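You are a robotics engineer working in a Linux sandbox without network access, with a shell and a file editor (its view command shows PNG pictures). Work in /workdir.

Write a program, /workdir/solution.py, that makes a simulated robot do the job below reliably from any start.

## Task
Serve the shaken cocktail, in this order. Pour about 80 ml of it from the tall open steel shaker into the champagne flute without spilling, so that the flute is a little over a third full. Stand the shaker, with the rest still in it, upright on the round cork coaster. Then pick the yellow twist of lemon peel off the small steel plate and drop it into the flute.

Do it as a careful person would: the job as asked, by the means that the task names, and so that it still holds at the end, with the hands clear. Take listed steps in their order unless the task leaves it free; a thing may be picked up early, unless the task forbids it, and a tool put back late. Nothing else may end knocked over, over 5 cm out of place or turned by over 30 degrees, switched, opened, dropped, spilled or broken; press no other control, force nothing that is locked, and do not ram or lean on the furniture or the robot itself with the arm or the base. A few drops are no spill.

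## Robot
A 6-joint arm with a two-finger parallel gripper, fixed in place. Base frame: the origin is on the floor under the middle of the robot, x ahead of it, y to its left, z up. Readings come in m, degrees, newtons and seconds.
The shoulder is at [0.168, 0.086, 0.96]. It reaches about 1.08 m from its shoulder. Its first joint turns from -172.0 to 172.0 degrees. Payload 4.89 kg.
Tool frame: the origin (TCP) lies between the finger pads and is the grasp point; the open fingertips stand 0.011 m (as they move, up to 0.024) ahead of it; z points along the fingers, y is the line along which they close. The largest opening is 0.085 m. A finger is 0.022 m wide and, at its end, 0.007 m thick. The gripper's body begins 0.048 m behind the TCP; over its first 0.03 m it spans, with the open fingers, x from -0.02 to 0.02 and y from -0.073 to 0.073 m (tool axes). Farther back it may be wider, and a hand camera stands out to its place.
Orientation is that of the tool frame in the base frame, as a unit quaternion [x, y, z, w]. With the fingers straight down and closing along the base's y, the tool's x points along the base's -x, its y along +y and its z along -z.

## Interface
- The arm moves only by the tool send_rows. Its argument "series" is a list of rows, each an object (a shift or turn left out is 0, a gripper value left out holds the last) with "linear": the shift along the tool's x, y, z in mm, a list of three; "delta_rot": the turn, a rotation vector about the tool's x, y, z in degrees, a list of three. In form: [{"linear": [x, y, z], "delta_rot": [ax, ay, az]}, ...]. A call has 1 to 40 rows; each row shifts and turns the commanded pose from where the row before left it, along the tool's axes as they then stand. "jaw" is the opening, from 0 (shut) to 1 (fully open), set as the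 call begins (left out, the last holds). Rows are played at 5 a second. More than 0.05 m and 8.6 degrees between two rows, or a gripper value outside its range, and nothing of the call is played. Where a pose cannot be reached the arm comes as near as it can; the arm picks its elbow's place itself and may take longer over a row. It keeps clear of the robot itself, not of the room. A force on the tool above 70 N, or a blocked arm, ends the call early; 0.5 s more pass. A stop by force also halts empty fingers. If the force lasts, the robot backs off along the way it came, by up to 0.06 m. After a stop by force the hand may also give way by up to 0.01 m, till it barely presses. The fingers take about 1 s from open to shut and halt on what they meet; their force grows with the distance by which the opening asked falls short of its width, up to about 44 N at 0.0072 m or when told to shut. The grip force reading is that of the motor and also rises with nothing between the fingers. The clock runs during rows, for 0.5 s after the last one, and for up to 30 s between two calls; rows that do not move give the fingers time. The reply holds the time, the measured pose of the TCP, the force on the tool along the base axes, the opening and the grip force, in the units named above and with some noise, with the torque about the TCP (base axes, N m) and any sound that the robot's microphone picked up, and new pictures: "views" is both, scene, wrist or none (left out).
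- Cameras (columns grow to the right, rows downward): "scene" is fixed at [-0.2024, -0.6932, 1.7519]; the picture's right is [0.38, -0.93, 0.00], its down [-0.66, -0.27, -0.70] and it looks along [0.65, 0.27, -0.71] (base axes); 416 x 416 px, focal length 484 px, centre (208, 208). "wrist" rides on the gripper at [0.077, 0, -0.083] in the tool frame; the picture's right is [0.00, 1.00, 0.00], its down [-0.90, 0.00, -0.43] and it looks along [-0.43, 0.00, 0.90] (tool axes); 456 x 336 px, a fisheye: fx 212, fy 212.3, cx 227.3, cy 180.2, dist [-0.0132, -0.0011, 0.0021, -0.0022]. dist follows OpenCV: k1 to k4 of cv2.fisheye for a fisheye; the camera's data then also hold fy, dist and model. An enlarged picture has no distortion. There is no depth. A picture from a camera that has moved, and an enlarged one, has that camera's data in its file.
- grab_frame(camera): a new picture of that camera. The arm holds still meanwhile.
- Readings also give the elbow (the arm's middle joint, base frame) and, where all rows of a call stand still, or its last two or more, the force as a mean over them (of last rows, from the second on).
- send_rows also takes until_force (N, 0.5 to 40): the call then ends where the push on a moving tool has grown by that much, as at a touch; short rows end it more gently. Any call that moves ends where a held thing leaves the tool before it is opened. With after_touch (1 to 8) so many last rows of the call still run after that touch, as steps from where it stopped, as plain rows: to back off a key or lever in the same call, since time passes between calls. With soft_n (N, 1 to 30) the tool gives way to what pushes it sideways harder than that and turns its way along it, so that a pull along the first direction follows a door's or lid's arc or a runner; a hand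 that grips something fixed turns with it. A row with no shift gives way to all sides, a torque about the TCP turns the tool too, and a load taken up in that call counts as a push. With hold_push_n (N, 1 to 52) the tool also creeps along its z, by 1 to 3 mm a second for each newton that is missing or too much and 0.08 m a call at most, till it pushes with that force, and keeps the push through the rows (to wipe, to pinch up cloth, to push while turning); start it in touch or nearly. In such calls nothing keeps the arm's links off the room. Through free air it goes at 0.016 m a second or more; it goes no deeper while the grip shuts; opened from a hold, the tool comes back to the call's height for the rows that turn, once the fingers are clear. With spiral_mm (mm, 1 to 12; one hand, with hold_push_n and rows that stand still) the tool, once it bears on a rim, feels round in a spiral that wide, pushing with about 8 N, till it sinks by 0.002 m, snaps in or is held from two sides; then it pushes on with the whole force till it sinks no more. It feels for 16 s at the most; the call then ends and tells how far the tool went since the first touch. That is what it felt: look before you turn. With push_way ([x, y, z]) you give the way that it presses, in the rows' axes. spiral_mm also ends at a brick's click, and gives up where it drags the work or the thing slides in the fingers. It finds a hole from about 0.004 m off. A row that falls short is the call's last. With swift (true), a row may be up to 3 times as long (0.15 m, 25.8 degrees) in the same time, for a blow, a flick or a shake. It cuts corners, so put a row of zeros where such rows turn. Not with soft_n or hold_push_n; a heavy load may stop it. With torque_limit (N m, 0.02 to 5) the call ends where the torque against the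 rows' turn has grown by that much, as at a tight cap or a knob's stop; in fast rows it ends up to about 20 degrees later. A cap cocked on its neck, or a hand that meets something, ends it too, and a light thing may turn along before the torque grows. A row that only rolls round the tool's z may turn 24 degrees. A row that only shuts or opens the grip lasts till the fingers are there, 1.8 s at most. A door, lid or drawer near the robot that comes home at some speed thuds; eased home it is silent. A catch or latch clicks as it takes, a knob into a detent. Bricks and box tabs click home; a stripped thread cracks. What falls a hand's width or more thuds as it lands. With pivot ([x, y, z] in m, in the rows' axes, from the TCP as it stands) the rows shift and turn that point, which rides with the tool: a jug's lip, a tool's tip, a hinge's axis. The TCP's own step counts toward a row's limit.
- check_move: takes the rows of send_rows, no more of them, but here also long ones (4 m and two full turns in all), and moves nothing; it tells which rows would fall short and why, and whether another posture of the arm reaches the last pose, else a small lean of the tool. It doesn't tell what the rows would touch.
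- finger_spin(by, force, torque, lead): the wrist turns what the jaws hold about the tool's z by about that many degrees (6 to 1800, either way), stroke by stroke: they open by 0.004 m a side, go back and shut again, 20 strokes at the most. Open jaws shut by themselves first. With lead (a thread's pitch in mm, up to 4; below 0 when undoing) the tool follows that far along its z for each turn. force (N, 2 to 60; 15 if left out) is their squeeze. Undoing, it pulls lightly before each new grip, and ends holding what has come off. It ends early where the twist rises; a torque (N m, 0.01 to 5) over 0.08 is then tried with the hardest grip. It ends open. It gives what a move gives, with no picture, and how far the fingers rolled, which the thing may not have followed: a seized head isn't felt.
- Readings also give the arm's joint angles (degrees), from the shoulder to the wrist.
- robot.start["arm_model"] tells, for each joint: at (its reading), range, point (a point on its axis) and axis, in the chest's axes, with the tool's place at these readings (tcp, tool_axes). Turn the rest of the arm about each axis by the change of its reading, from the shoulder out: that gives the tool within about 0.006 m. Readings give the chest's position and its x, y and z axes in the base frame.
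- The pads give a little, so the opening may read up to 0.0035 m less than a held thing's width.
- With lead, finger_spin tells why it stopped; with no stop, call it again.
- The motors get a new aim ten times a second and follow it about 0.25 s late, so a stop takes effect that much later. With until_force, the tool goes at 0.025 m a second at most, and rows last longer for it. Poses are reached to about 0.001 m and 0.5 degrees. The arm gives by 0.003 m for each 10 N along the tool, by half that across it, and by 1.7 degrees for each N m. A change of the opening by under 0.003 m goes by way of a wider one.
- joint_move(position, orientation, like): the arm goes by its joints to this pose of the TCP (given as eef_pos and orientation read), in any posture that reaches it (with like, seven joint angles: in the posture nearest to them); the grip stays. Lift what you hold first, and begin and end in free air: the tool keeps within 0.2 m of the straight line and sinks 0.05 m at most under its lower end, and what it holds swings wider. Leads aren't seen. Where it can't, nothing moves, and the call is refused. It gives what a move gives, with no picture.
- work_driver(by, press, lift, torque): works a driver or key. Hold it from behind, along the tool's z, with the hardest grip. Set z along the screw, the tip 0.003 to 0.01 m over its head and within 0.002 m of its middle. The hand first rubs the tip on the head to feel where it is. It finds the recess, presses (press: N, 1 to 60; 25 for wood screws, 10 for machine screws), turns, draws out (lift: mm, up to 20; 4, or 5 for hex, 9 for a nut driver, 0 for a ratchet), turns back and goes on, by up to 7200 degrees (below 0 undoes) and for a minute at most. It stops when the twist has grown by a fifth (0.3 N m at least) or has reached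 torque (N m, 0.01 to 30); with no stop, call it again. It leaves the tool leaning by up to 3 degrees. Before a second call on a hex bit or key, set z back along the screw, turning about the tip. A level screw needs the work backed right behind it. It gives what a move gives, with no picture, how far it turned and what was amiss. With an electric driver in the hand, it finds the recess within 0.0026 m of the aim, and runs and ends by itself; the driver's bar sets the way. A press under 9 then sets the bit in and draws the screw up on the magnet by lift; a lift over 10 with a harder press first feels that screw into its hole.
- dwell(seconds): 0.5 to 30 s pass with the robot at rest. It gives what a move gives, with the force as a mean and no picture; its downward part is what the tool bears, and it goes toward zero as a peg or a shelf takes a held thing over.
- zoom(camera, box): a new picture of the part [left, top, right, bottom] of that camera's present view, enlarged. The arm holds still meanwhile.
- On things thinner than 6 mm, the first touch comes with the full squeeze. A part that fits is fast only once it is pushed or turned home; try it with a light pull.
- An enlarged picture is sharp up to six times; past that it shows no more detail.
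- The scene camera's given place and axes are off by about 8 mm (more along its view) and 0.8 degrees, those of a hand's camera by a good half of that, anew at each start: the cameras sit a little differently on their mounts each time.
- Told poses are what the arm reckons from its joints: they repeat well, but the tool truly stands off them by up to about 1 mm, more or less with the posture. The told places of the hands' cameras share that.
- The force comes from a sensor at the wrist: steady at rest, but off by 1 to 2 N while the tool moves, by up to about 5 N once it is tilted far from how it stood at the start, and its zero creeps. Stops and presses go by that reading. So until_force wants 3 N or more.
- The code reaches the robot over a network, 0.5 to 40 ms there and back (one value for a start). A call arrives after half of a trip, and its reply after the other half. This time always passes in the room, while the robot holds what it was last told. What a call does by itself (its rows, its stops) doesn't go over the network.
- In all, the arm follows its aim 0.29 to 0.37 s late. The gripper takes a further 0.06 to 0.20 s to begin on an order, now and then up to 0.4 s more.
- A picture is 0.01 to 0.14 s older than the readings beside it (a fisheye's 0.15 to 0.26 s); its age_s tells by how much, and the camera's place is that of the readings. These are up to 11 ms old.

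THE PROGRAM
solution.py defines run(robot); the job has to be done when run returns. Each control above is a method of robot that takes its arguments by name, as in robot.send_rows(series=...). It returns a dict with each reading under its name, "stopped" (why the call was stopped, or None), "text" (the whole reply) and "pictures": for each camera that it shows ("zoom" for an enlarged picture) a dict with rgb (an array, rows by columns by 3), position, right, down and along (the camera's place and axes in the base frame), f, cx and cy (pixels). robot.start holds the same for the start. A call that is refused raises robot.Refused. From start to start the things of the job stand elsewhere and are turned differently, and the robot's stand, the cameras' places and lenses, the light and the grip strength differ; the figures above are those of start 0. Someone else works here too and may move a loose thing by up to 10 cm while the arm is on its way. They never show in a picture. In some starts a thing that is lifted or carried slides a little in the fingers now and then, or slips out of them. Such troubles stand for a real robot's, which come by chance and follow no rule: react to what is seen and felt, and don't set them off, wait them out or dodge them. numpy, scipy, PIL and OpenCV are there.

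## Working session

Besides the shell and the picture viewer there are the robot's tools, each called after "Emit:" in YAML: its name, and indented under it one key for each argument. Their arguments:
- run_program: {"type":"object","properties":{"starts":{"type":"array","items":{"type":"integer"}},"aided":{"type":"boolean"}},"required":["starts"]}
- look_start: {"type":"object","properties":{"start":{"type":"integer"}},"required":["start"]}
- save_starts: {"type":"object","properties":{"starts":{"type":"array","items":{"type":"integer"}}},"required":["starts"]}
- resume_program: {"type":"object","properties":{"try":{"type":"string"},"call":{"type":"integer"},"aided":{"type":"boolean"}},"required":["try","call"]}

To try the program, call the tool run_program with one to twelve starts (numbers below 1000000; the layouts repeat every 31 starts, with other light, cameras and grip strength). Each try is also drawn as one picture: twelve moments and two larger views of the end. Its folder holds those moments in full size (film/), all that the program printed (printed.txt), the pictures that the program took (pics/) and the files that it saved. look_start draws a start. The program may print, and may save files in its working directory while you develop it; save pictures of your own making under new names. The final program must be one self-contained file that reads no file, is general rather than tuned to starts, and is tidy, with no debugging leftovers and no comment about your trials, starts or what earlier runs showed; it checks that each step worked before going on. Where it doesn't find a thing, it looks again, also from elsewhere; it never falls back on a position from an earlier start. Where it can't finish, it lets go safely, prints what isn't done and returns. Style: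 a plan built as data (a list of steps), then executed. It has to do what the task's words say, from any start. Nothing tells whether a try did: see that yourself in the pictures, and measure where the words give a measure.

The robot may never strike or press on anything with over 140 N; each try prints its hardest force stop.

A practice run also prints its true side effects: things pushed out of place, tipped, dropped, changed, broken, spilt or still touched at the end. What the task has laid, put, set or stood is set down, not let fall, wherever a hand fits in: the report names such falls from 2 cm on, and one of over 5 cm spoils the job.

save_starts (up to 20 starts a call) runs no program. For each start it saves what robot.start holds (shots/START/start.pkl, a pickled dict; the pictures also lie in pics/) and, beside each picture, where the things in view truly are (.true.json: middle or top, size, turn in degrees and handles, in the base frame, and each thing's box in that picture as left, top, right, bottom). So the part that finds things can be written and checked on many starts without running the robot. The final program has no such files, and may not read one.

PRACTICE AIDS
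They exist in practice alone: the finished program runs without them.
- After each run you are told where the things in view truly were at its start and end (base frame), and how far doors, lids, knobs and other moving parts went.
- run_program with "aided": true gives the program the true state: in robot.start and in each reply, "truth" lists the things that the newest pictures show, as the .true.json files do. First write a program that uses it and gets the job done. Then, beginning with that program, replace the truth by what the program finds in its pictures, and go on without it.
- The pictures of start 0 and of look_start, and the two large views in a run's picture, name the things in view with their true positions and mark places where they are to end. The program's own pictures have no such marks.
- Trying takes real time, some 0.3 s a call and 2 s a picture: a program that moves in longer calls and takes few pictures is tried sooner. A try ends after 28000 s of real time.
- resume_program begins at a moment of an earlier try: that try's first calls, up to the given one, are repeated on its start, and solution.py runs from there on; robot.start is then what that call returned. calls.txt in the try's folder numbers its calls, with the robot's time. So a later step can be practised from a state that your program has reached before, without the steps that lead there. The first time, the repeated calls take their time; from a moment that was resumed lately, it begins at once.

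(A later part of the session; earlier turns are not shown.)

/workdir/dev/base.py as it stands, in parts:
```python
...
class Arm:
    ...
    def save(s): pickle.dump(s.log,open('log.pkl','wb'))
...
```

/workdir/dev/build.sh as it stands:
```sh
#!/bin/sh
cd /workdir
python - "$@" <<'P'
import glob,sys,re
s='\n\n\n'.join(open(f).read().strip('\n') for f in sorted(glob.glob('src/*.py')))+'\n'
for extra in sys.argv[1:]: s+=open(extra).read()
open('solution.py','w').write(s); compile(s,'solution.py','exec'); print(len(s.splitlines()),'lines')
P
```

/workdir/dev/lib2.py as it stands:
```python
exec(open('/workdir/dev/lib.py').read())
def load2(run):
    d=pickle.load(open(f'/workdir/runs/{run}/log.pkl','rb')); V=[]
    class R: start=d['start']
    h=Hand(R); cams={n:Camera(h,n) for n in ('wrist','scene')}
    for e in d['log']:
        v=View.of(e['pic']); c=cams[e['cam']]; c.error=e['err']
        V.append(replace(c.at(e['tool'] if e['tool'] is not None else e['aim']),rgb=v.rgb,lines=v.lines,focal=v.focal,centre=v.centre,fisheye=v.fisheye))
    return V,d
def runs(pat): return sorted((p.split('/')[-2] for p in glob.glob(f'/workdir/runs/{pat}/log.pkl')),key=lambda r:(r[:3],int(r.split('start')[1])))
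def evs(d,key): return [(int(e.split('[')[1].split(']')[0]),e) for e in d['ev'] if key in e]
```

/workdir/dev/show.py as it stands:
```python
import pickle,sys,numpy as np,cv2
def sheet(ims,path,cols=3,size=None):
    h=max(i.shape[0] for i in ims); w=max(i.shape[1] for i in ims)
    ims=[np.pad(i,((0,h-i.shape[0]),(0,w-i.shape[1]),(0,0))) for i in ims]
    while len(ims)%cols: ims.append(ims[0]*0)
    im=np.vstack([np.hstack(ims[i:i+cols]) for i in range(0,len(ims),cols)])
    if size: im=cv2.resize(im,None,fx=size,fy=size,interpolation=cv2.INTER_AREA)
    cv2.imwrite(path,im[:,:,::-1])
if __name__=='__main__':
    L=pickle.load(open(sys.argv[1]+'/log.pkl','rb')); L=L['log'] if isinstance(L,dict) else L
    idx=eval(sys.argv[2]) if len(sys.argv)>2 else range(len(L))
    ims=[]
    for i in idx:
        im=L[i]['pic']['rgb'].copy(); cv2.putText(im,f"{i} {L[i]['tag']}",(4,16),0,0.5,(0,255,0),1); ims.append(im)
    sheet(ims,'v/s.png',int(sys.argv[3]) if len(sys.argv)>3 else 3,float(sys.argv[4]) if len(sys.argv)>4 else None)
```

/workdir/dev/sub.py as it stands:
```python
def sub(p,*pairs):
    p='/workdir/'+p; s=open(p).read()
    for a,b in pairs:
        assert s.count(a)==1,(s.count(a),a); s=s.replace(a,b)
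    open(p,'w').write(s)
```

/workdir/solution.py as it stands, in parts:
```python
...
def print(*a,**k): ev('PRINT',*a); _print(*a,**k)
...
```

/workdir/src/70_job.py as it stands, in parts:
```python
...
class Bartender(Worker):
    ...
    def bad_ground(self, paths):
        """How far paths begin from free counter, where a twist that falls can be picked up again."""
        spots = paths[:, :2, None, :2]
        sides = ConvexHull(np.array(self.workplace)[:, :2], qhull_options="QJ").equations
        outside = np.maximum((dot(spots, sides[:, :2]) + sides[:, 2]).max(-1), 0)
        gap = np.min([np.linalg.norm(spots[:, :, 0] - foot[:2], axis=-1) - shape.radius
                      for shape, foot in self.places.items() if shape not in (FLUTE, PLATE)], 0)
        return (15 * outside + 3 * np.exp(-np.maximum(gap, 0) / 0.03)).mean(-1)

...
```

```bash
cd /workdir; cat dev/carry.py; cat dev/rec2.py | head -80
```

```text
exec(open('dev/lib2.py').read())
seen=set(); tot=[]
for r in runs('029_*')+runs('030_*')+runs('020_*')+runs('019_*'):
    k=int(r.split('start')[1])%31
    if k in seen: continue
    seen.add(k); d=pickle.load(open(f'runs/{r}/log.pkl','rb'))
    class R: start=d['start']
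    b=Bartender(R); T=truth_of(k); b.chart.places={globals()[n.upper()]:v for n,v in d['places'].items()}; P=b.places
    P[SHAKER]=P[COASTER]+0.006*UP; b.workplace=list(P.values())+[np.append(T['shaker'],.92)]; W=list(b.workplace)
    b.twist=(np.append(T['twist'],.9255),177.); b.hand.aim=b.twist_path(180,90)[0]; b.twist_in_hand=TWIST_IN_FINGERS
    edge=P[PLATE][1]+0.31
    def recoverable(spot,hd):
        if spot[1]>edge-0.015 or any(np.linalg.norm((spot-f)[:2])<s.radius for s,f in P.items() if s not in (PLATE,FLUTE)): return 0
        b.twist=(spot+0.0055*UP,hd); b.workplace=W+[spot]
        for rg in TWIST_GRASPS:
            with suppress(Setback): b.choices(b.twist_path,rg,PLATE); return 1
        return 0
    out=[]
    for extra in eval(sys.argv[1]):
        b.workplace=W
        o=(b.choices(b.drop_path,(HEADINGS,DROP_PITCHES),FLUTE,extra) if extra else b.choices(b.drop_path,(HEADINGS,DROP_PITCHES),FLUTE))[0]
        g=b.room(without=FLUTE,lowest=NO_FLOOR).clearance(between(b.drop_path(*o),5))
        s=np.mean([recoverable(P[FLUTE]-a*level_way(o[0])+c*level_way(o[0]+90),hd) for a,c in [(.07,.015),(.085,-.015),(.11,0),(.15,0)] for hd in (0,60,120)])
        out.append((o[0],o[1],g*1e3,s*100))
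    tot.append(out); print(r,*['%4d %2d g%2d %3d%% |'%x for x in out])
print(np.mean(tot,0))


# ---- development recorder
import pickle, time, traceback
LOG=[]; EV=[]; TAG=['']; _H=[None]
def ev(*a): EV.append('%.1f %s [%d] '%(_H[0].reading['clock'],TAG[0],len(LOG)-1)+' '.join(str(np.round(x,4).tolist()) if isinstance(x,(float,np.ndarray,np.floating)) else str(x) for x in a))
_take=Camera.take
def _rec(self,control,**k):
    def c(**kk):
        reply=control(**kk); r=self.hand.reading
        LOG.append(dict(cam=self.name,pic=next(iter(reply['pictures'].values())),tool=self.hand.measured() if self.rides else None,aim=self.hand.aim.copy(),err=self.error.copy(),truth=reply.get('truth'),tag=TAG[0],clock=r['clock'],opening=r['opening'],force=r['wrist_force'])); return reply
    return _take(self,c,**k)
Camera.take=_rec
def _wrap(owner,name,show):
    f=owner[name] if isinstance(owner,dict) else getattr(owner,name)
    def g(*a,**k):
        r=f(*a,**k); s=show(r,*a,**k)
        if s is not None: ev(name,*s)
        return r
    if isinstance(owner,dict): owner[name]=g
    else: setattr(owner,name,g)
G=globals(); SUM=[]
_wrap(G,'best_place',lambda r,l,sh,c,reach,*a,**k:(sh.name,len(l),r[0],r[1]) if reach>0.06 else None)
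_wrap(G,'fit',lambda r,l,sh,f,reach:(sh.name,r[0],((r[0]-f)*1e3).round(1)[:2],r[1]) if TAG[0]!='survey' else None)
_wrap(G,'find_mouth',lambda r,v,f,reach:('none',) if r is None else (((r-f)*1e3).round(1),float(np.mean([ring_match(v,(r+MOUTH_HEIGHT*UP)[None],q,180) for q in MOUTH_EDGES]))))
_wrap(G,'drink_in_flute',lambda r,*a:(SUM.append('%d'%r),(float(r),np.array(_H[0].reading['wrist_force']),_H[0].aim[3:]))[1])
_wrap(G,'find_twist',lambda r,*a:r or ('none',))
_M=[0]
_wrap(Grip,'refined',lambda r,*a:_M.append(r[1]))
_wrap(Grip,'seen_in',lambda r,g,v,p:('none',_M[-3:]) if r is None else ((np.linalg.norm(r.rim-g.rim)>0.0035 and SUM.append('u%d>%d/h%d'%(g.upright,r.upright,r.height*1e3))),((r.rim*1e3).round(1),r.upright,'d',round(1e3*r.rim@axis_in_hand(r.upright-90),1),_M[-1],'h',round(r.height*1e3),'pitch',v.tool[4],'open',_H[0].reading['opening'],np.array(_H[0].reading['wrist_force'])))[1])
_wrap(Worker,'begin',lambda r,b,path,rg,t,*a:(t.name,r,float(b.room(without=t,lowest=NO_FLOOR).clearance(between(path(*r),5),b.load))))
_wrap(Worker,'touch_down',lambda r,b,d:(b.hand.aim[2]-b.hand.trail[-1][2],b.hand.aim[:3]))
_wrap(Bartender,'check_twist',lambda r,b:(b.twist_in_hand,b.hand.reading['opening']))
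_wrap(Hand,'play',lambda r,*a,**k:(r,) if r else None)
_wrap(Chart,'true_up',lambda r,c,l:(c.surface,c.eye.error,c.scene.error))
_dose=Bartender.dose
def _dose2(self,p):
    self.hand.wait(2); a=self.hand.reading['wrist_force']; _dose(self,p); ev('weight',np.array(self.hand.reading['wrist_force'])-a,self.served)
Bartender.dose=_dose2
_co=Bartender.carry_out
def _co2(self,step):
    _H[0]=self.hand; TAG[0]=step.action.__name__; _H.append(self); return _co(self,step)
Bartender.carry_out=_co2
_print=print
def print(*a,**k): ev('PRINT',*a); _print(*a,**k)
_run=run
def run(robot):
    try: _run(robot)
    except Exception: traceback.print_exc()
    finally:
        _print(*SUM); b=_H[-1]
        try:
            TAG[0]='end'; b.scene.close_up(b.places[FLUTE]+0.07*UP,0.1)
        except Exception: pass
        pickle.dump(dict(start=dict(robot.start),log=LOG,ev=EV,places={s.name:p for s,p in b.places.items()},surface=b.chart.surface),open('log.pkl','wb')); open('ev.txt','w').write('\n'.join(EV)+'\n')
```

```bash
cd /workdir; export OMP_NUM_THREADS=1; exec 2>&1
python - <<'P'
exec(open('dev/sub.py').read())
sub('src/70_job.py',('(15 * outside','(40 * outside'))
P
dev/build.sh; time timeout 550 python dev/carry.py '[None,b.bad_ground]'
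```

```text
1424 lines
029_start138 -165 38 g65 100% | -165 38 g65 100% |
029_start139 -125 30 g37   8% | -170 38 g38 100% |
029_start140   35 30 g57  91% |   25 30 g46 100% |
029_start141   30 38 g41  91% |   30 38 g41  91% |
029_start142 -165 38 g70 100% | -165 38 g70 100% |
029_start143 -170 38 g118 100% | -170 38 g118 100% |
029_start144 -155 38 g91 100% | -150 38 g86  91% |
029_start145   20 30 g27 100% |   20 30 g27 100% |
029_start146   15 30 g46 100% |   15 30 g46 100% |
029_start147   25 30 g33 100% | -170 46 g28 100% |
029_start148   45 30 g55  83% |   45 30 g55  83% |
029_start149 -165 38 g90 100% | -160 38 g98 100% |
030_start150   45 30 g62  83% |   45 30 g62  83% |
030_start151  170 38 g89  91% |  170 38 g89  91% |
030_start152  -55 30 g66   0% |   55 30 g70   8% |
030_start153 -150 38 g67  91% | -150 38 g67  91% |
030_start154   10 38 g41 100% | -155 38 g59 100% |
030_start155   15 30 g50 100% |  -25 46 g39  91% |
030_start156 -175 38 g56 100% | -175 38 g56 100% |
030_start157 -180 46 g25 100% | -180 46 g25 100% |
030_start158 -165 38 g64 100% | -160 38 g64 100% |
030_start159 -165 38 g57 100% | -165 38 g57 100% |
030_start160  -45 30 g59   0% |   35 30 g37   8% |
020_start130   20 38 g41 100% | -160 38 g81 100% |
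020_start131 -160 30 g48 100% | -160 30 g48 100% |
020_start132   35 30 g42  91% |   35 30 g42  91% |
020_start133  -50 30 g82   0% |   65 30 g40  66% |
020_start134 -165 38 g88 100% | -165 38 g88 100% |
020_start135   20 30 g43 100% | -135 38 g96  91% |
020_start136  170 38 g75  75% |  170 38 g75  75% |
020_start137 -165 38 g95 100% | -160 38 g97 100% |
[[-56.9355  34.6452  61.1286  84.1398]
 [-71.9355  36.1935  62.1854  89.2473]]

real	0m15.563s
user	0m14.046s
sys	0m0.961s
```

```bash
cd /workdir; dev/build.sh; python - <<'P'
import re,ast,collections
s=open('solution.py').read()
t=ast.parse(s)
names=collections.Counter(re.findall(r'[A-Za-z_][A-Za-z_0-9]*',s))
defs=set()
for n in ast.walk(t):
    if isinstance(n,(ast.FunctionDef,ast.ClassDef)): defs.add(n.name)
    if isinstance(n,ast.Name) and isinstance(n.ctx,ast.Store): defs.add(n.id)
    if isinstance(n,ast.Attribute) and isinstance(n.ctx,ast.Store): defs.add(n.attr)
    if isinstance(n,ast.alias): defs.add(n.asname or n.name)
    if isinstance(n,ast.arg): defs.add(n.arg)
print([d for d in defs if names[d]<2])
print(collections.Counter(len(l)//10*10 for l in s.splitlines() if len(l)>110))
print(max(len(l) for l in s.splitlines()))
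P
python -m pyflakes solution.py 2>&1 | head; grep -n "open(\|pickle\|truth" solution.py
```

```text
1424 lines
['run']
Counter({110: 48, 120: 33, 130: 4})
131
python3.13: No module named pyflakes
```

Emit:
run_program:
  starts: [161,162,163,164,165,166,167,168,169,170,171,172]

```text
start 161: the program ran to its end; ended at 280 s after 141 calls; force stops 0; side effects: none; picture: runs/034_start161/film.png
truly, at the start (base frame, m): cocktail shaker middle [0.073, -0.545, 1.008], turned 4.0 degrees; champagne flute middle [0.318, -0.652, 0.991], turned -31.0 degrees; coaster middle [0.409, -0.412, 0.923], turned 172.0 degrees; lemon twist middle [0.468, -0.659, 0.927], turned 0.0 degrees; Ivystill gin bottle middle [0.074, -0.428, 1.036], turned 6.0 degrees; jigger middle [0.281, -0.495, 0.958], turned 0.0 degrees
truly, at the end (base frame, m): cocktail shaker middle [0.409, -0.414, 1.014], turned -176.0 degrees; champagne flute middle [0.318, -0.652, 0.991], turned -31.0 degrees; coaster middle [0.409, -0.412, 0.923], turned 172.0 degrees; jigger middle [0.281, -0.495, 0.958], turned 0.0 degrees; garnish plate middle [0.47, -0.655, 0.926], turned 0.0 degrees; ice cube middle [0.664, -0.429, 1.007], turned 154.0 degrees; ice tongs middle [0.63, -0.638, 0.935], turned 88.0 degrees; Ivystill gin bottle middle [0.074, -0.428, 1.036], turned 6.0 degrees; ice cube middle [0.707, -0.402, 1.007], turned 92.0 degrees; ice cube middle [0.712, -0.405, 0.983], turned 49.0 degrees; ice pail middle [0.71, -0.45, 0.97], turned 0.0 degrees
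Served 83 ml with the twist; the shaker stands on the coaster.

start 162: the program ran to its end; ended at 272 s after 136 calls; force stops 0; side effects: none; picture: runs/034_start162/film.png
truly, at the start (base frame, m): cocktail shaker middle [0.557, -0.334, 1.008], turned 10.0 degrees; champagne flute middle [0.44, -0.267, 0.991], turned 5.0 degrees; coaster middle [0.612, -0.049, 0.923], turned 122.0 degrees; lemon twist middle [0.761, -0.1, 0.927], turned 45.0 degrees; Ivystill gin bottle middle [0.319, -0.215, 1.036], turned 51.0 degrees; jigger middle [0.513, -0.116, 0.958], turned 45.0 degrees
truly, at the end (base frame, m): cocktail shaker middle [0.612, -0.049, 1.014], turned 80.0 degrees; champagne flute middle [0.44, -0.267, 0.991], turned 5.0 degrees; coaster middle [0.612, -0.05, 0.923], turned 123.0 degrees; jigger middle [0.513, -0.116, 0.958], turned 45.0 degrees; Ivystill gin bottle middle [0.319, -0.215, 1.036], turned 51.0 degrees; garnish plate middle [0.761, -0.096, 0.926], turned 45.0 degrees
truly, parts that move: grenadine pump slides from 0 (shut) to 13 (open) mm: -0 at the start, -0 to -0 on the way, -0 at the end
Served 78 ml with the twist; the shaker stands on the coaster.

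start 163: the program ran to its end; ended at 410 s after 206 calls; force stops 0; side effects: none; picture: runs/034_start163/film.png
truly, at the start (base frame, m): cocktail shaker middle [0.1, -0.586, 1.008], turned -132.0 degrees; champagne flute middle [0.361, -0.529, 0.991], turned -38.0 degrees; coaster middle [0.503, -0.408, 0.923], turned 160.0 degrees; lemon twist middle [0.518, -0.609, 0.927], turned 0.0 degrees
truly, at the end (base frame, m): cocktail shaker middle [0.504, -0.409, 1.014], turned -17.0 degrees; champagne flute middle [0.361, -0.529, 0.991], turned -38.0 degrees; coaster middle [0.503, -0.408, 0.923], turned 160.0 degrees; jigger middle [0.331, -0.445, 0.958], turned 0.0 degrees; Ivystill gin bottle middle [0.124, -0.378, 1.036], turned 6.0 degrees; garnish plate middle [0.52, -0.608, 0.926], turned 0.0 degrees
Could not pick up the shaker: the shaker has slid far in the fingers
Could not pour 80 ml into the flute: the shaker has slid far in the fingers
Served 78 ml with the twist; the shaker stands on the coaster.

start 164: the program ran to its end; ended at 250 s after 135 calls; force stops 0; side effects: none; picture: runs/034_start164/film.png
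truly, at the start (base frame, m): cocktail shaker middle [0.075, -0.581, 1.008], turned 27.0 degrees; champagne flute middle [0.419, -0.365, 0.991], turned -34.0 degrees; coaster middle [0.549, -0.467, 0.923], turned 81.0 degrees; lemon twist middle [0.518, -0.609, 0.927], turned 0.0 degrees
truly, at the end (base frame, m): cocktail shaker middle [0.55, -0.468, 1.014], turned -103.0 degrees; champagne flute middle [0.419, -0.365, 0.991], turned -34.0 degrees; coaster middle [0.549, -0.467, 0.923], turned 80.0 degrees; jigger middle [0.331, -0.445, 0.958], turned 0.0 degrees; garnish plate middle [0.52, -0.606, 0.926], turned 0.0 degrees; Ivystill gin bottle middle [0.124, -0.378, 1.036], turned 6.0 degrees; ice cube middle [0.716, -0.424, 1.007], turned -151.0 degrees; ice cube middle [0.714, -0.379, 1.007], turned 154.0 degrees; ice tongs middle [0.68, -0.588, 0.935], turned 88.0 degrees; ice cube middle [0.745, -0.442, 0.983], turned -75.0 degrees; ice cube middle [0.76, -0.4, 1.007], turned 30.0 degrees; ice cube middle [0.734, -0.361, 0.983], turned 121.0 degrees
Served 77 ml with the twist; the shaker stands on the coaster.

start 165: the program ran to its end; ended at 279 s after 141 calls; force stops 0; side effects: none; picture: runs/034_start165/film.png
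truly, at the start (base frame, m): cocktail shaker middle [0.242, -0.55, 1.008], turned -95.0 degrees; champagne flute middle [0.289, -0.659, 0.991], turned -29.0 degrees; coaster middle [0.582, -0.444, 0.923], turned 145.0 degrees; lemon twist middle [0.568, -0.659, 0.927], turned 0.0 degrees; Ivystill gin bottle middle [0.174, -0.428, 1.036], turned 6.0 degrees
truly, at the end (base frame, m): cocktail shaker middle [0.584, -0.443, 1.014], turned -60.0 degrees; champagne flute middle [0.289, -0.659, 0.991], turned -29.0 degrees; coaster middle [0.582, -0.444, 0.923], turned 145.0 degrees; jigger middle [0.381, -0.495, 0.958], turned 0.0 degrees; Ivystill gin bottle middle [0.174, -0.428, 1.036], turned 6.0 degrees; garnish plate middle [0.57, -0.66, 0.926], turned 0.0 degrees
Served 77 ml with the twist; the shaker stands on the coaster.

start 166: the program ran to its end; ended at 268 s after 137 calls; force stops 0; side effects: none; picture: runs/034_start166/film.png
truly, at the start (base frame, m): cocktail shaker middle [0.677, -0.303, 1.008], turned -72.0 degrees; champagne flute middle [0.584, -0.395, 0.991], turned -171.0 degrees; coaster middle [0.619, -0.035, 0.923], turned 71.0 degrees; lemon twist middle [0.832, -0.171, 0.927], turned 45.0 degrees; Ivystill gin bottle middle [0.39, -0.286, 1.036], turned 51.0 degrees; shaker cap middle [0.225, -0.451, 0.988], turned 45.0 degrees; strainer lid middle [0.225, -0.451, 0.958], turned 45.0 degrees; ice cube middle [0.223, -0.636, 0.99], turned 43.0 degrees; sugar syrup bottle middle [0.327, -0.623, 0.985], turned -30.0 degrees; ice cube middle [0.208, -0.626, 0.966], turned 45.0 degrees
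truly, at the end (base frame, m): cocktail shaker middle [0.621, -0.036, 1.014], turned 50.0 degrees; champagne flute middle [0.584, -0.395, 0.991], turned -171.0 degrees; coaster middle [0.619, -0.035, 0.923], turned 71.0 degrees; jigger middle [0.584, -0.187, 0.958], turned 45.0 degrees; Ivystill gin bottle middle [0.39, -0.286, 1.036], turned 51.0 degrees; garnish plate middle [0.835, -0.17, 0.926], turned 45.0 degrees
Served 77 ml with the twist; the shaker stands on the coaster.

start 167: the program ran to its end; ended at 294 s after 145 calls; force stops 0; side effects: none; picture: runs/034_start167/film.png
truly, at the start (base frame, m): cocktail shaker middle [0.075, -0.68, 1.008], turned -41.0 degrees; champagne flute middle [0.188, -0.555, 0.991], turned 171.0 degrees; coaster middle [0.423, -0.412, 0.923], turned 25.0 degrees; lemon twist middle [0.468, -0.659, 0.927], turned 0.0 degrees; ice cube middle [0.664, -0.429, 1.007], turned 154.0 degrees; jigger middle [0.281, -0.495, 0.958], turned 0.0 degrees; ice cube middle [0.707, -0.402, 1.007], turned 92.0 degrees; ice cube middle [0.666, -0.474, 1.007], turned -151.0 degrees
truly, at the end (base frame, m): cocktail shaker middle [0.424, -0.414, 1.014], turned 49.0 degrees; champagne flute middle [0.188, -0.555, 0.991], turned 171.0 degrees; coaster middle [0.423, -0.412, 0.923], turned 25.0 degrees; jigger middle [0.281, -0.495, 0.958], turned 0.0 degrees; Ivystill gin bottle middle [0.074, -0.428, 1.036], turned 6.0 degrees; garnish plate middle [0.47, -0.66, 0.926], turned 0.0 degrees; ice cube middle [0.666, -0.474, 1.007], turned -151.0 degrees; ice cube middle [0.664, -0.429, 1.007], turned 154.0 degrees
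Served 82 ml with the twist; the shaker stands on the coaster.

start 168: the program ran to its end; ended at 272 s after 136 calls; force stops 0; side effects: none; picture: runs/034_start168/film.png
truly, at the start (base frame, m): cocktail shaker middle [0.053, -0.606, 1.008], turned -54.0 degrees; champagne flute middle [0.222, -0.738, 0.991], turned -128.0 degrees; coaster middle [0.435, -0.405, 0.923], turned -126.0 degrees; lemon twist middle [0.468, -0.659, 0.927], turned 0.0 degrees
truly, at the end (base frame, m): cocktail shaker middle [0.434, -0.404, 1.014], turned 1.0 degrees; champagne flute middle [0.222, -0.738, 0.991], turned -128.0 degrees; coaster middle [0.435, -0.405, 0.923], turned -126.0 degrees; jigger middle [0.281, -0.495, 0.958], turned 0.0 degrees; garnish plate middle [0.47, -0.66, 0.926], turned 0.0 degrees; Ivystill gin bottle middle [0.074, -0.428, 1.036], turned 6.0 degrees
truly, parts that move: grenadine pump slides from 0 (shut) to 13 (open) mm: -0 at the start, -0 to -0 on the way, -0 at the end
Served 80 ml with the twist; the shaker stands on the coaster.

start 169: the program ran to its end; ended at 285 s after 141 calls; force stops 0; side effects: none; picture: runs/034_start169/film.png
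truly, at the start (base frame, m): cocktail shaker middle [0.381, -0.682, 1.008], turned 104.0 degrees; champagne flute middle [0.233, -0.702, 0.991], turned 109.0 degrees; coaster middle [0.491, -0.511, 0.923], turned 132.0 degrees; lemon twist middle [0.518, -0.709, 0.927], turned 0.0 degrees; Ivystill gin bottle middle [0.124, -0.478, 1.036], turned 6.0 degrees; shaker cap middle [-0.11, -0.478, 0.988], turned 0.0 degrees; jigger middle [0.331, -0.545, 0.958], turned 0.0 degrees; strainer lid middle [-0.11, -0.478, 0.958], turned 0.0 degrees; sugar syrup bottle middle [-0.159, -0.672, 0.985], turned -75.0 degrees
truly, at the end (base frame, m): cocktail shaker middle [0.492, -0.513, 1.014], turned -82.0 degrees; champagne flute middle [0.233, -0.702, 0.991], turned 109.0 degrees; coaster middle [0.491, -0.511, 0.923], turned 132.0 degrees; jigger middle [0.331, -0.545, 0.958], turned 0.0 degrees; Ivystill gin bottle middle [0.124, -0.478, 1.036], turned 6.0 degrees; garnish plate middle [0.519, -0.716, 0.926], turned 0.0 degrees
Served 82 ml with the twist; the shaker stands on the coaster.

start 170: the program ran to its end; ended at 396 s after 165 calls; force stops 0; side effects: none; picture: runs/034_start170/film.png
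truly, at the start (base frame, m): cocktail shaker middle [0.199, -0.525, 1.008], turned 0.0 degrees; champagne flute middle [0.23, -0.659, 0.991], turned -158.0 degrees; coaster middle [0.488, -0.563, 0.923], turned 20.0 degrees; lemon twist middle [0.468, -0.709, 0.927], turned 0.0 degrees
truly, at the end (base frame, m): cocktail shaker middle [0.487, -0.564, 1.014], turned -23.0 degrees; champagne flute middle [0.23, -0.659, 0.991], turned -158.0 degrees; coaster middle [0.488, -0.563, 0.923], turned 20.0 degrees; jigger middle [0.281, -0.545, 0.958], turned 0.0 degrees; Ivystill gin bottle middle [0.074, -0.478, 1.036], turned 6.0 degrees; garnish plate middle [0.47, -0.711, 0.926], turned 0.0 degrees; ice cube middle [0.664, -0.479, 1.007], turned 154.0 degrees
truly, parts that move: grenadine pump slides from 0 (shut) to 13 (open) mm: -0 at the start, -0 to -0 on the way, -0 at the end
Could not pick up the shaker: the shaker has slid far in the fingers
Could not pick up the shaker: no free way to the shaker
Could not pick up the shaker: the shaker has slid far in the fingers
Could not pick up the shaker: no free way to the shaker
Could not pick up the shaker: no free way to the shaker
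Served 79 ml with the twist; the shaker stands on the coaster.

start 171: the program ran to its end; ended at 317 s after 164 calls; force stops 0; side effects: none; picture: runs/034_start171/film.png
truly, at the start (base frame, m): cocktail shaker middle [0.291, -0.496, 1.008], turned -3.0 degrees; champagne flute middle [0.551, -0.49, 0.991], turned 18.0 degrees; coaster middle [0.453, -0.352, 0.923], turned 174.0 degrees; lemon twist middle [0.568, -0.609, 0.927], turned 0.0 degrees; Ivystill gin bottle middle [0.174, -0.378, 1.036], turned 6.0 degrees; jigger middle [0.381, -0.445, 0.958], turned 0.0 degrees; shaker cap middle [-0.06, -0.378, 0.988], turned 0.0 degrees
truly, at the end (base frame, m): cocktail shaker middle [0.453, -0.351, 1.014], turned 104.0 degrees; champagne flute middle [0.551, -0.49, 0.991], turned 18.0 degrees; coaster middle [0.453, -0.352, 0.923], turned 174.0 degrees; jigger middle [0.381, -0.445, 0.958], turned 0.0 degrees; garnish plate middle [0.57, -0.615, 0.926], turned 0.0 degrees; Ivystill gin bottle middle [0.174, -0.378, 1.036], turned 6.0 degrees; ice tongs middle [0.73, -0.588, 0.935], turned 88.0 degrees; ice cube middle [0.766, -0.424, 1.007], turned -151.0 degrees; ice cube middle [0.764, -0.379, 1.007], turned 154.0 degrees
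Could not pick up the shaker: the shaker has slid far in the fingers
Served 78 ml with the twist; the shaker stands on the coaster.

start 172: the program ran to its end; ended at 268 s after 140 calls; force stops 0; side effects: none; picture: runs/034_start172/film.png
truly, at the start (base frame, m): cocktail shaker middle [0.226, -0.552, 1.008], turned 105.0 degrees; champagne flute middle [0.362, -0.561, 0.991], turned -59.0 degrees; coaster middle [0.441, -0.427, 0.923], turned 20.0 degrees; lemon twist middle [0.518, -0.609, 0.927], turned 0.0 degrees; Ivystill gin bottle middle [0.124, -0.378, 1.036], turned 6.0 degrees; jigger middle [0.331, -0.445, 0.958], turned 0.0 degrees; shaker cap middle [-0.11, -0.378, 0.988], turned 0.0 degrees; sugar syrup bottle middle [-0.159, -0.572, 0.985], turned -75.0 degrees; strainer lid middle [-0.11, -0.378, 0.958], turned 0.0 degrees
truly, at the end (base frame, m): cocktail shaker middle [0.442, -0.429, 1.014], turned -112.0 degrees; champagne flute middle [0.362, -0.561, 0.991], turned -59.0 degrees; coaster middle [0.441, -0.427, 0.923], turned 20.0 degrees; jigger middle [0.331, -0.445, 0.958], turned 0.0 degrees; garnish plate middle [0.52, -0.614, 0.926], turned 1.0 degrees; Ivystill gin bottle middle [0.124, -0.378, 1.036], turned 6.0 degrees
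Served 79 ml with the twist; the shaker stands on the coaster.
```

View /workdir/runs/034_start170/film.png

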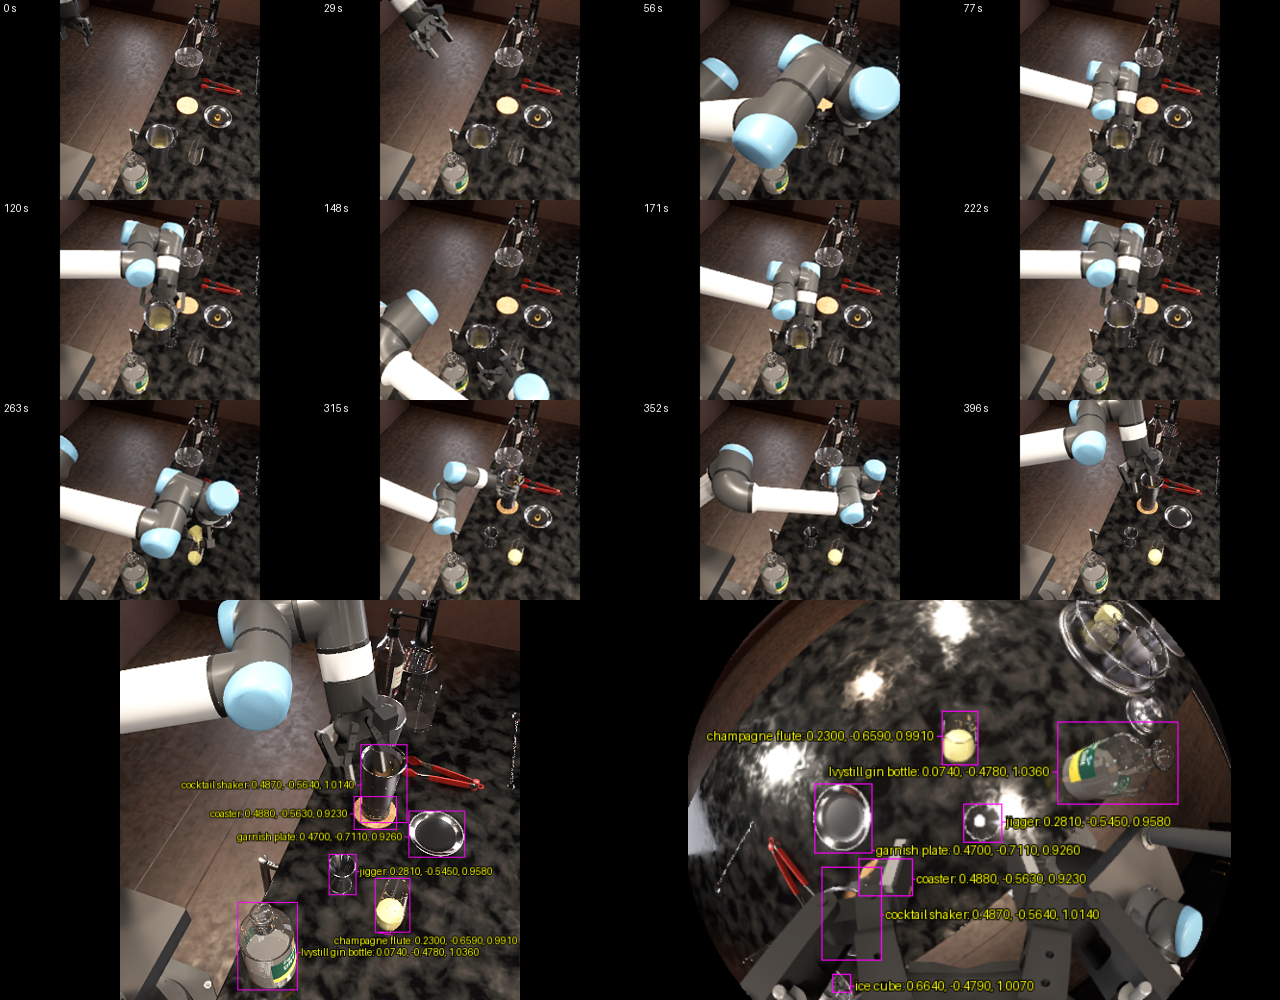

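```bash
cd /workdir; cp solution.py old/solution_034.py; cp -r src old/src_034; cat runs/034_start170/calls.txt | cut -c1-200 | sed -n 18,110p; ls runs/034_start170
```

```text
18 17.8 s zoom
19 17.9 s zoom
20 18.0 s zoom
21 29.2 s check_move
22 37.9 s send_rows
23 38.9 s send_rows
24 40.2 s dwell
25 40.3 s zoom
26 40.4 s zoom
27 40.4 s zoom
28 40.5 s zoom
29 56.5 s dwell
30 58.3 s send_rows
31 59.3 s check_move
32 66.0 s send_rows
33 67.3 s dwell
34 67.3 s zoom
35 70.1 s send_rows
36 71.4 s dwell
37 71.4 s zoom
38 74.4 s send_rows
39 77.0 s send_rows
40 78.4 s dwell
41 78.4 s grab_frame
42 84.0 s send_rows
43 85.3 s dwell
44 85.4 s grab_frame
45 88.7 s dwell
46 106.7 s dwell
47 119.6 s check_move
48 127.9 s send_rows
49 129.2 s dwell
50 129.2 s grab_frame
51 132.8 s send_rows
52 134.2 s dwell
53 134.2 s grab_frame
54 138.1 s send_rows
55 142.0 s send_rows
56 144.7 s send_rows
57 148.3 s send_rows
58 150.0 s send_rows
59 151.9 s send_rows
60 152.8 s check_move
61 161.5 s send_rows
62 162.4 s send_rows
63 163.7 s dwell
64 163.7 s zoom
65 166.5 s send_rows
66 167.8 s dwell
67 167.8 s zoom
68 170.8 s send_rows
69 173.4 s send_rows
70 174.8 s dwell
71 174.8 s grab_frame
72 180.4 s send_rows
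73 181.7 s dwell
74 181.7 s grab_frame
75 184.9 s dwell
76 203.2 s dwell
77 222.4 s dwell
78 223.7 s dwell
79 224.4 s check_move
80 228.2 s send_rows
81 229.6 s dwell
82 229.6 s grab_frame
83 231.6 s zoom
84 232.2 s check_move
85 236.9 s send_rows
86 241.2 s send_rows
87 242.5 s dwell
88 242.6 s grab_frame
89 244.5 s zoom
90 248.3 s send_rows
91 249.6 s dwell
92 249.6 s grab_frame
93 255.4 s send_rows
94 258.0 s dwell
95 258.0 s grab_frame
96 260.1 s zoom
97 263.3 s send_rows
98 265.9 s dwell
99 265.9 s grab_frame
100 268.0 s zoom
101 270.2 s send_rows
102 272.7 s dwell
103 272.7 s grab_frame
104 274.6 s zoom
105 277.7 s send_rows
106 280.2 s dwell
107 285.1 s send_rows
108 286.4 s dwell
109 286.4 s grab_frame
110 288.8 s check_move
calls.txt
film
film.png
pics
printed.txt
solution.py
```

```bash
cd /workdir; cat dev/lib2.py; ls runs/034_start170/pics | head -80; cat runs/034_start170/pics/*044*.json 2>/dev/null | head -50
```

```text
exec(open('/workdir/dev/lib.py').read())
def load2(run):
    d=pickle.load(open(f'/workdir/runs/{run}/log.pkl','rb')); V=[]
    class R: start=d['start']
    h=Hand(R); cams={n:Camera(h,n) for n in ('wrist','scene')}
    for e in d['log']:
        v=View.of(e['pic']); c=cams[e['cam']]; c.error=e['err']
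        V.append(replace(c.at(e['tool'] if e['tool'] is not None else e['aim']),rgb=v.rgb,lines=v.lines,focal=v.focal,centre=v.centre,fisheye=v.fisheye))
    return V,d
def runs(pat): return sorted((p.split('/')[-2] for p in glob.glob(f'/workdir/runs/{pat}/log.pkl')),key=lambda r:(r[:3],int(r.split('start')[1])))
def evs(d,key): return [(int(e.split('[')[1].split(']')[0]),e) for e in d['ev'] if key in e]
000_scene.json
000_scene.png
000_wrist.json
000_wrist.png
003_zoom.json
003_zoom.png
004_zoom.json
004_zoom.png
005_zoom.json
005_zoom.png
006_zoom.json
006_zoom.png
011_zoom.json
011_zoom.png
012_zoom.json
012_zoom.png
013_zoom.json
013_zoom.png
014_zoom.json
014_zoom.png
019_zoom.json
019_zoom.png
020_zoom.json
020_zoom.png
021_zoom.json
021_zoom.png
022_zoom.json
022_zoom.png
029_zoom.json
029_zoom.png
030_zoom.json
030_zoom.png
031_zoom.json
031_zoom.png
032_zoom.json
032_zoom.png
040_zoom.json
040_zoom.png
044_zoom.json
044_zoom.png
049_wrist.json
049_wrist.png
053_wrist.json
053_wrist.png
062_wrist.json
062_wrist.png
065_wrist.json
065_wrist.png
079_zoom.json
079_zoom.png
082_zoom.json
082_zoom.png
087_wrist.json
087_wrist.png
091_wrist.json
091_wrist.png
101_wrist.json
101_wrist.png
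102_zoom.json
102_zoom.png
108_wrist.json
108_wrist.png
109_zoom.json
109_zoom.png
113_wrist.json
113_wrist.png
116_wrist.json
116_wrist.png
117_zoom.json
117_zoom.png
121_wrist.json
121_wrist.png
122_zoom.json
122_zoom.png
125_wrist.json
125_wrist.png
126_zoom.json
126_zoom.png
132_wrist.json
132_wrist.png
{"position": [0.2937, -0.5088, 1.1818], "right": [-0.1748, 0.9846, 0.0013], "down": [0.8302, 0.1481, -0.5375], "along": [-0.5294, -0.0929, -0.8433], "f": 331.5, "cx": 226.9, "cy": 209.2, "age_s": 0.238}
```

```bash
cd /workdir; cat dev/lib.py | head -40; cd runs/034_start170/pics; for n in 049 053 062 065 087 091 101; do echo $n; cat ${n}_wrist.json; echo; done; cd /workdir; python - <<'P'
from PIL import Image
ims=[Image.open(f'runs/034_start170/pics/{n}_wrist.png') for n in ('049','053','062','087','091','101')]
w,h=ims[0].size; s=Image.new('RGB',(3*w,2*h))
for i,m in enumerate(ims): s.paste(m,(i%3*w,i//3*h))
s.save('v/s.png')
P
```

```text
import glob,pickle,json,sys,time
sys.path.insert(0,'/workdir/dev')
from show import sheet
for _f in sorted(glob.glob('/workdir/src/*.py')): exec(compile(open(_f).read(),_f,'exec'))
np.set_printoptions(precision=4,suppress=True,linewidth=170)
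def truth_of(s):
    T={}
    for cam in ['scene','wrist']:
        for t in json.load(open(f'/workdir/shots/{s%31}/pics/000_{cam}.true.json'))['things']: T[t['name']]=t
    P={n.split()[-1]:np.array(T[n]['centre'][:2]) for n in ['cocktail shaker','champagne flute','coaster','lemon twist']}
    tw=T['lemon twist']; Rz=Rotation.from_euler('z',tw['yaw'],degrees=True).as_matrix()[:2,:2]
    for n,xy in dict(bottle=(.174,-.428),jigger=(.381,-.495),plate=(.57,-.66),lid=(-.06,-.428),tray=(-.162,-.598),pail=(.81,-.45),mixer=(.922,-.54)).items():
        P[n]=P['twist']+Rz@(np.array(xy)-[0.568,-0.659])
    return P
def load(run):
    d=pickle.load(open(f'/workdir/runs/{run}/log.pkl','rb')); V=[]
    class R: start=d['start']
    h=Hand(R); d['cams']={n:Camera(h,n) for n in ('wrist','scene')}
    for e in d['log']:
        v=View.of(e['pic']); V.append((e['tag'],replace(d['cams'][e['cam']].at(e['tool'] if e['tool'] is not None else e['aim']),rgb=v.rgb,lines=v.lines,focal=v.focal,centre=v.centre,fisheye=v.fisheye)))
    return V,truth_of(int(run.split('start')[1])),d
def unwrap(v,xy,H,Rm,k=3):
    h=np.arange(H,-15,-1/k)[:,None]/1000; r=np.arange(-Rm,Rm,1/k)[None,:]/1000
    d=np.append(np.array(xy)-v.position[:2],0); D=np.linalg.norm(d); d/=D; n=np.array([d[1],-d[0],0])
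    P=np.append(xy,0.92)+h[...,None]*UP+(r*np.sqrt(1-(r/D)**2))[...,None]*n-(r*r/D)[...,None]*d
    u=v.project(P).astype(np.float32); im=cv2.remap(v.rgb,u[...,0],u[...,1],cv2.INTER_CUBIC)
    im=(255*(im/255.)**0.6).astype(np.uint8)
    for y in range(0,H,20): cv2.line(im,(0,int((H-y)*k)),(12,int((H-y)*k)),(0,255,0)); cv2.putText(im,str(y),(14,int((H-y)*k)+4),0,0.35,(0,255,0))
    for x in range(-Rm//10*10+10,Rm,10):
        for y in range(0,H,10): im[int((H-y)*k)-1:int((H-y)*k)+1,int((x+Rm)*k)]=(255,0,0)
    return im
RUNS=sorted((p.split('/')[-2] for p in glob.glob('/workdir/runs/018_*/log.pkl')),key=lambda r:int(r.split('start')[1]))
def raw(e):
    return View.of(e['pic'],e['tool'])
def tru(e,name):
    for t in e['truth'] or []:
        if name in t['name'] and 'cap' not in t['name'] and (name!='bottle' or 'gin' in t['name']): return t
def loadc(run):
    V,T,d=load(run); we,se,surf,P=pickle.load(open(f'/workdir/runs/{run}/cal.pkl','rb')); d['cams']['wrist'].error=we; d['cams']['scene'].error=se
    return [v.corrected(se if v.tool is None else we) for _,v in V],T,d,surf,P
049
{"position": [0.2326, -0.5201, 1.1426], "right": [-0.1746, 0.9846, 0.0008], "down": [0.8295, 0.1475, -0.5387], "along": [-0.5305, -0.0934, -0.8425], "f": 212.0, "cx": 227.3, "cy": 180.2, "fy": 212.3, "dist": [-0.0132, -0.0011, 0.0021, -0.0022], "model": "fisheye", "age_s": 0.217}
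053
{"position": [0.2316, -0.5202, 1.307], "right": [-0.1758, 0.9844, 0.0015], "down": [0.8301, 0.1491, -0.5373], "along": [-0.5292, -0.0932, -0.8434], "f": 212.0, "cx": 227.3, "cy": 180.2, "fy": 212.3, "dist": [-0.0132, -0.0011, 0.0021, -0.0022], "model": "fisheye", "age_s": 0.239}
062
{"position": [0.1682, -0.5634, 1.2248], "right": [0.7655, -0.6435, 0.0026], "down": [-0.4818, -0.5756, -0.6606], "along": [0.4267, 0.5044, -0.7507], "f": 212.0, "cx": 227.3, "cy": 180.2, "fy": 212.3, "dist": [-0.0132, -0.0011, 0.0021, -0.0022], "model": "fisheye", "age_s": 0.224}
065
{"position": [0.1667, -0.5664, 1.1972], "right": [0.7651, -0.6439, -0.0007], "down": [-0.4788, -0.5683, -0.6692], "along": [0.4304, 0.5124, -0.743], "f": 212.0, "cx": 227.3, "cy": 180.2, "fy": 212.3, "dist": [-0.0132, -0.0011, 0.0021, -0.0022], "model": "fisheye", "age_s": 0.237}
087
{"position": [0.2325, -0.5198, 1.1417], "right": [-0.1704, 0.9854, -0.0026], "down": [0.8296, 0.1421, -0.5401], "along": [-0.5317, -0.0942, -0.8417], "f": 212.0, "cx": 227.3, "cy": 180.2, "fy": 212.3, "dist": [-0.0132, -0.0011, 0.0021, -0.0022], "model": "fisheye", "age_s": 0.211}
091
{"position": [0.2312, -0.521, 1.3063], "right": [-0.1706, 0.9854, 0.0027], "down": [0.8312, 0.1453, -0.5367], "along": [-0.5291, -0.0892, -0.8439], "f": 212.0, "cx": 227.3, "cy": 180.2, "fy": 212.3, "dist": [-0.0132, -0.0011, 0.0021, -0.0022], "model": "fisheye", "age_s": 0.227}
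101
{"position": [0.2603, -0.3944, 1.2324], "right": [-0.5009, 0.8656, 0.0026], "down": [0.8638, 0.5, -0.0619], "along": [-0.0549, -0.0287, -0.9981], "f": 212.0, "cx": 227.3, "cy": 180.2, "fy": 212.3, "dist": [-0.0132, -0.0011, 0.0021, -0.0022], "model": "fisheye", "age_s": 0.22}
```

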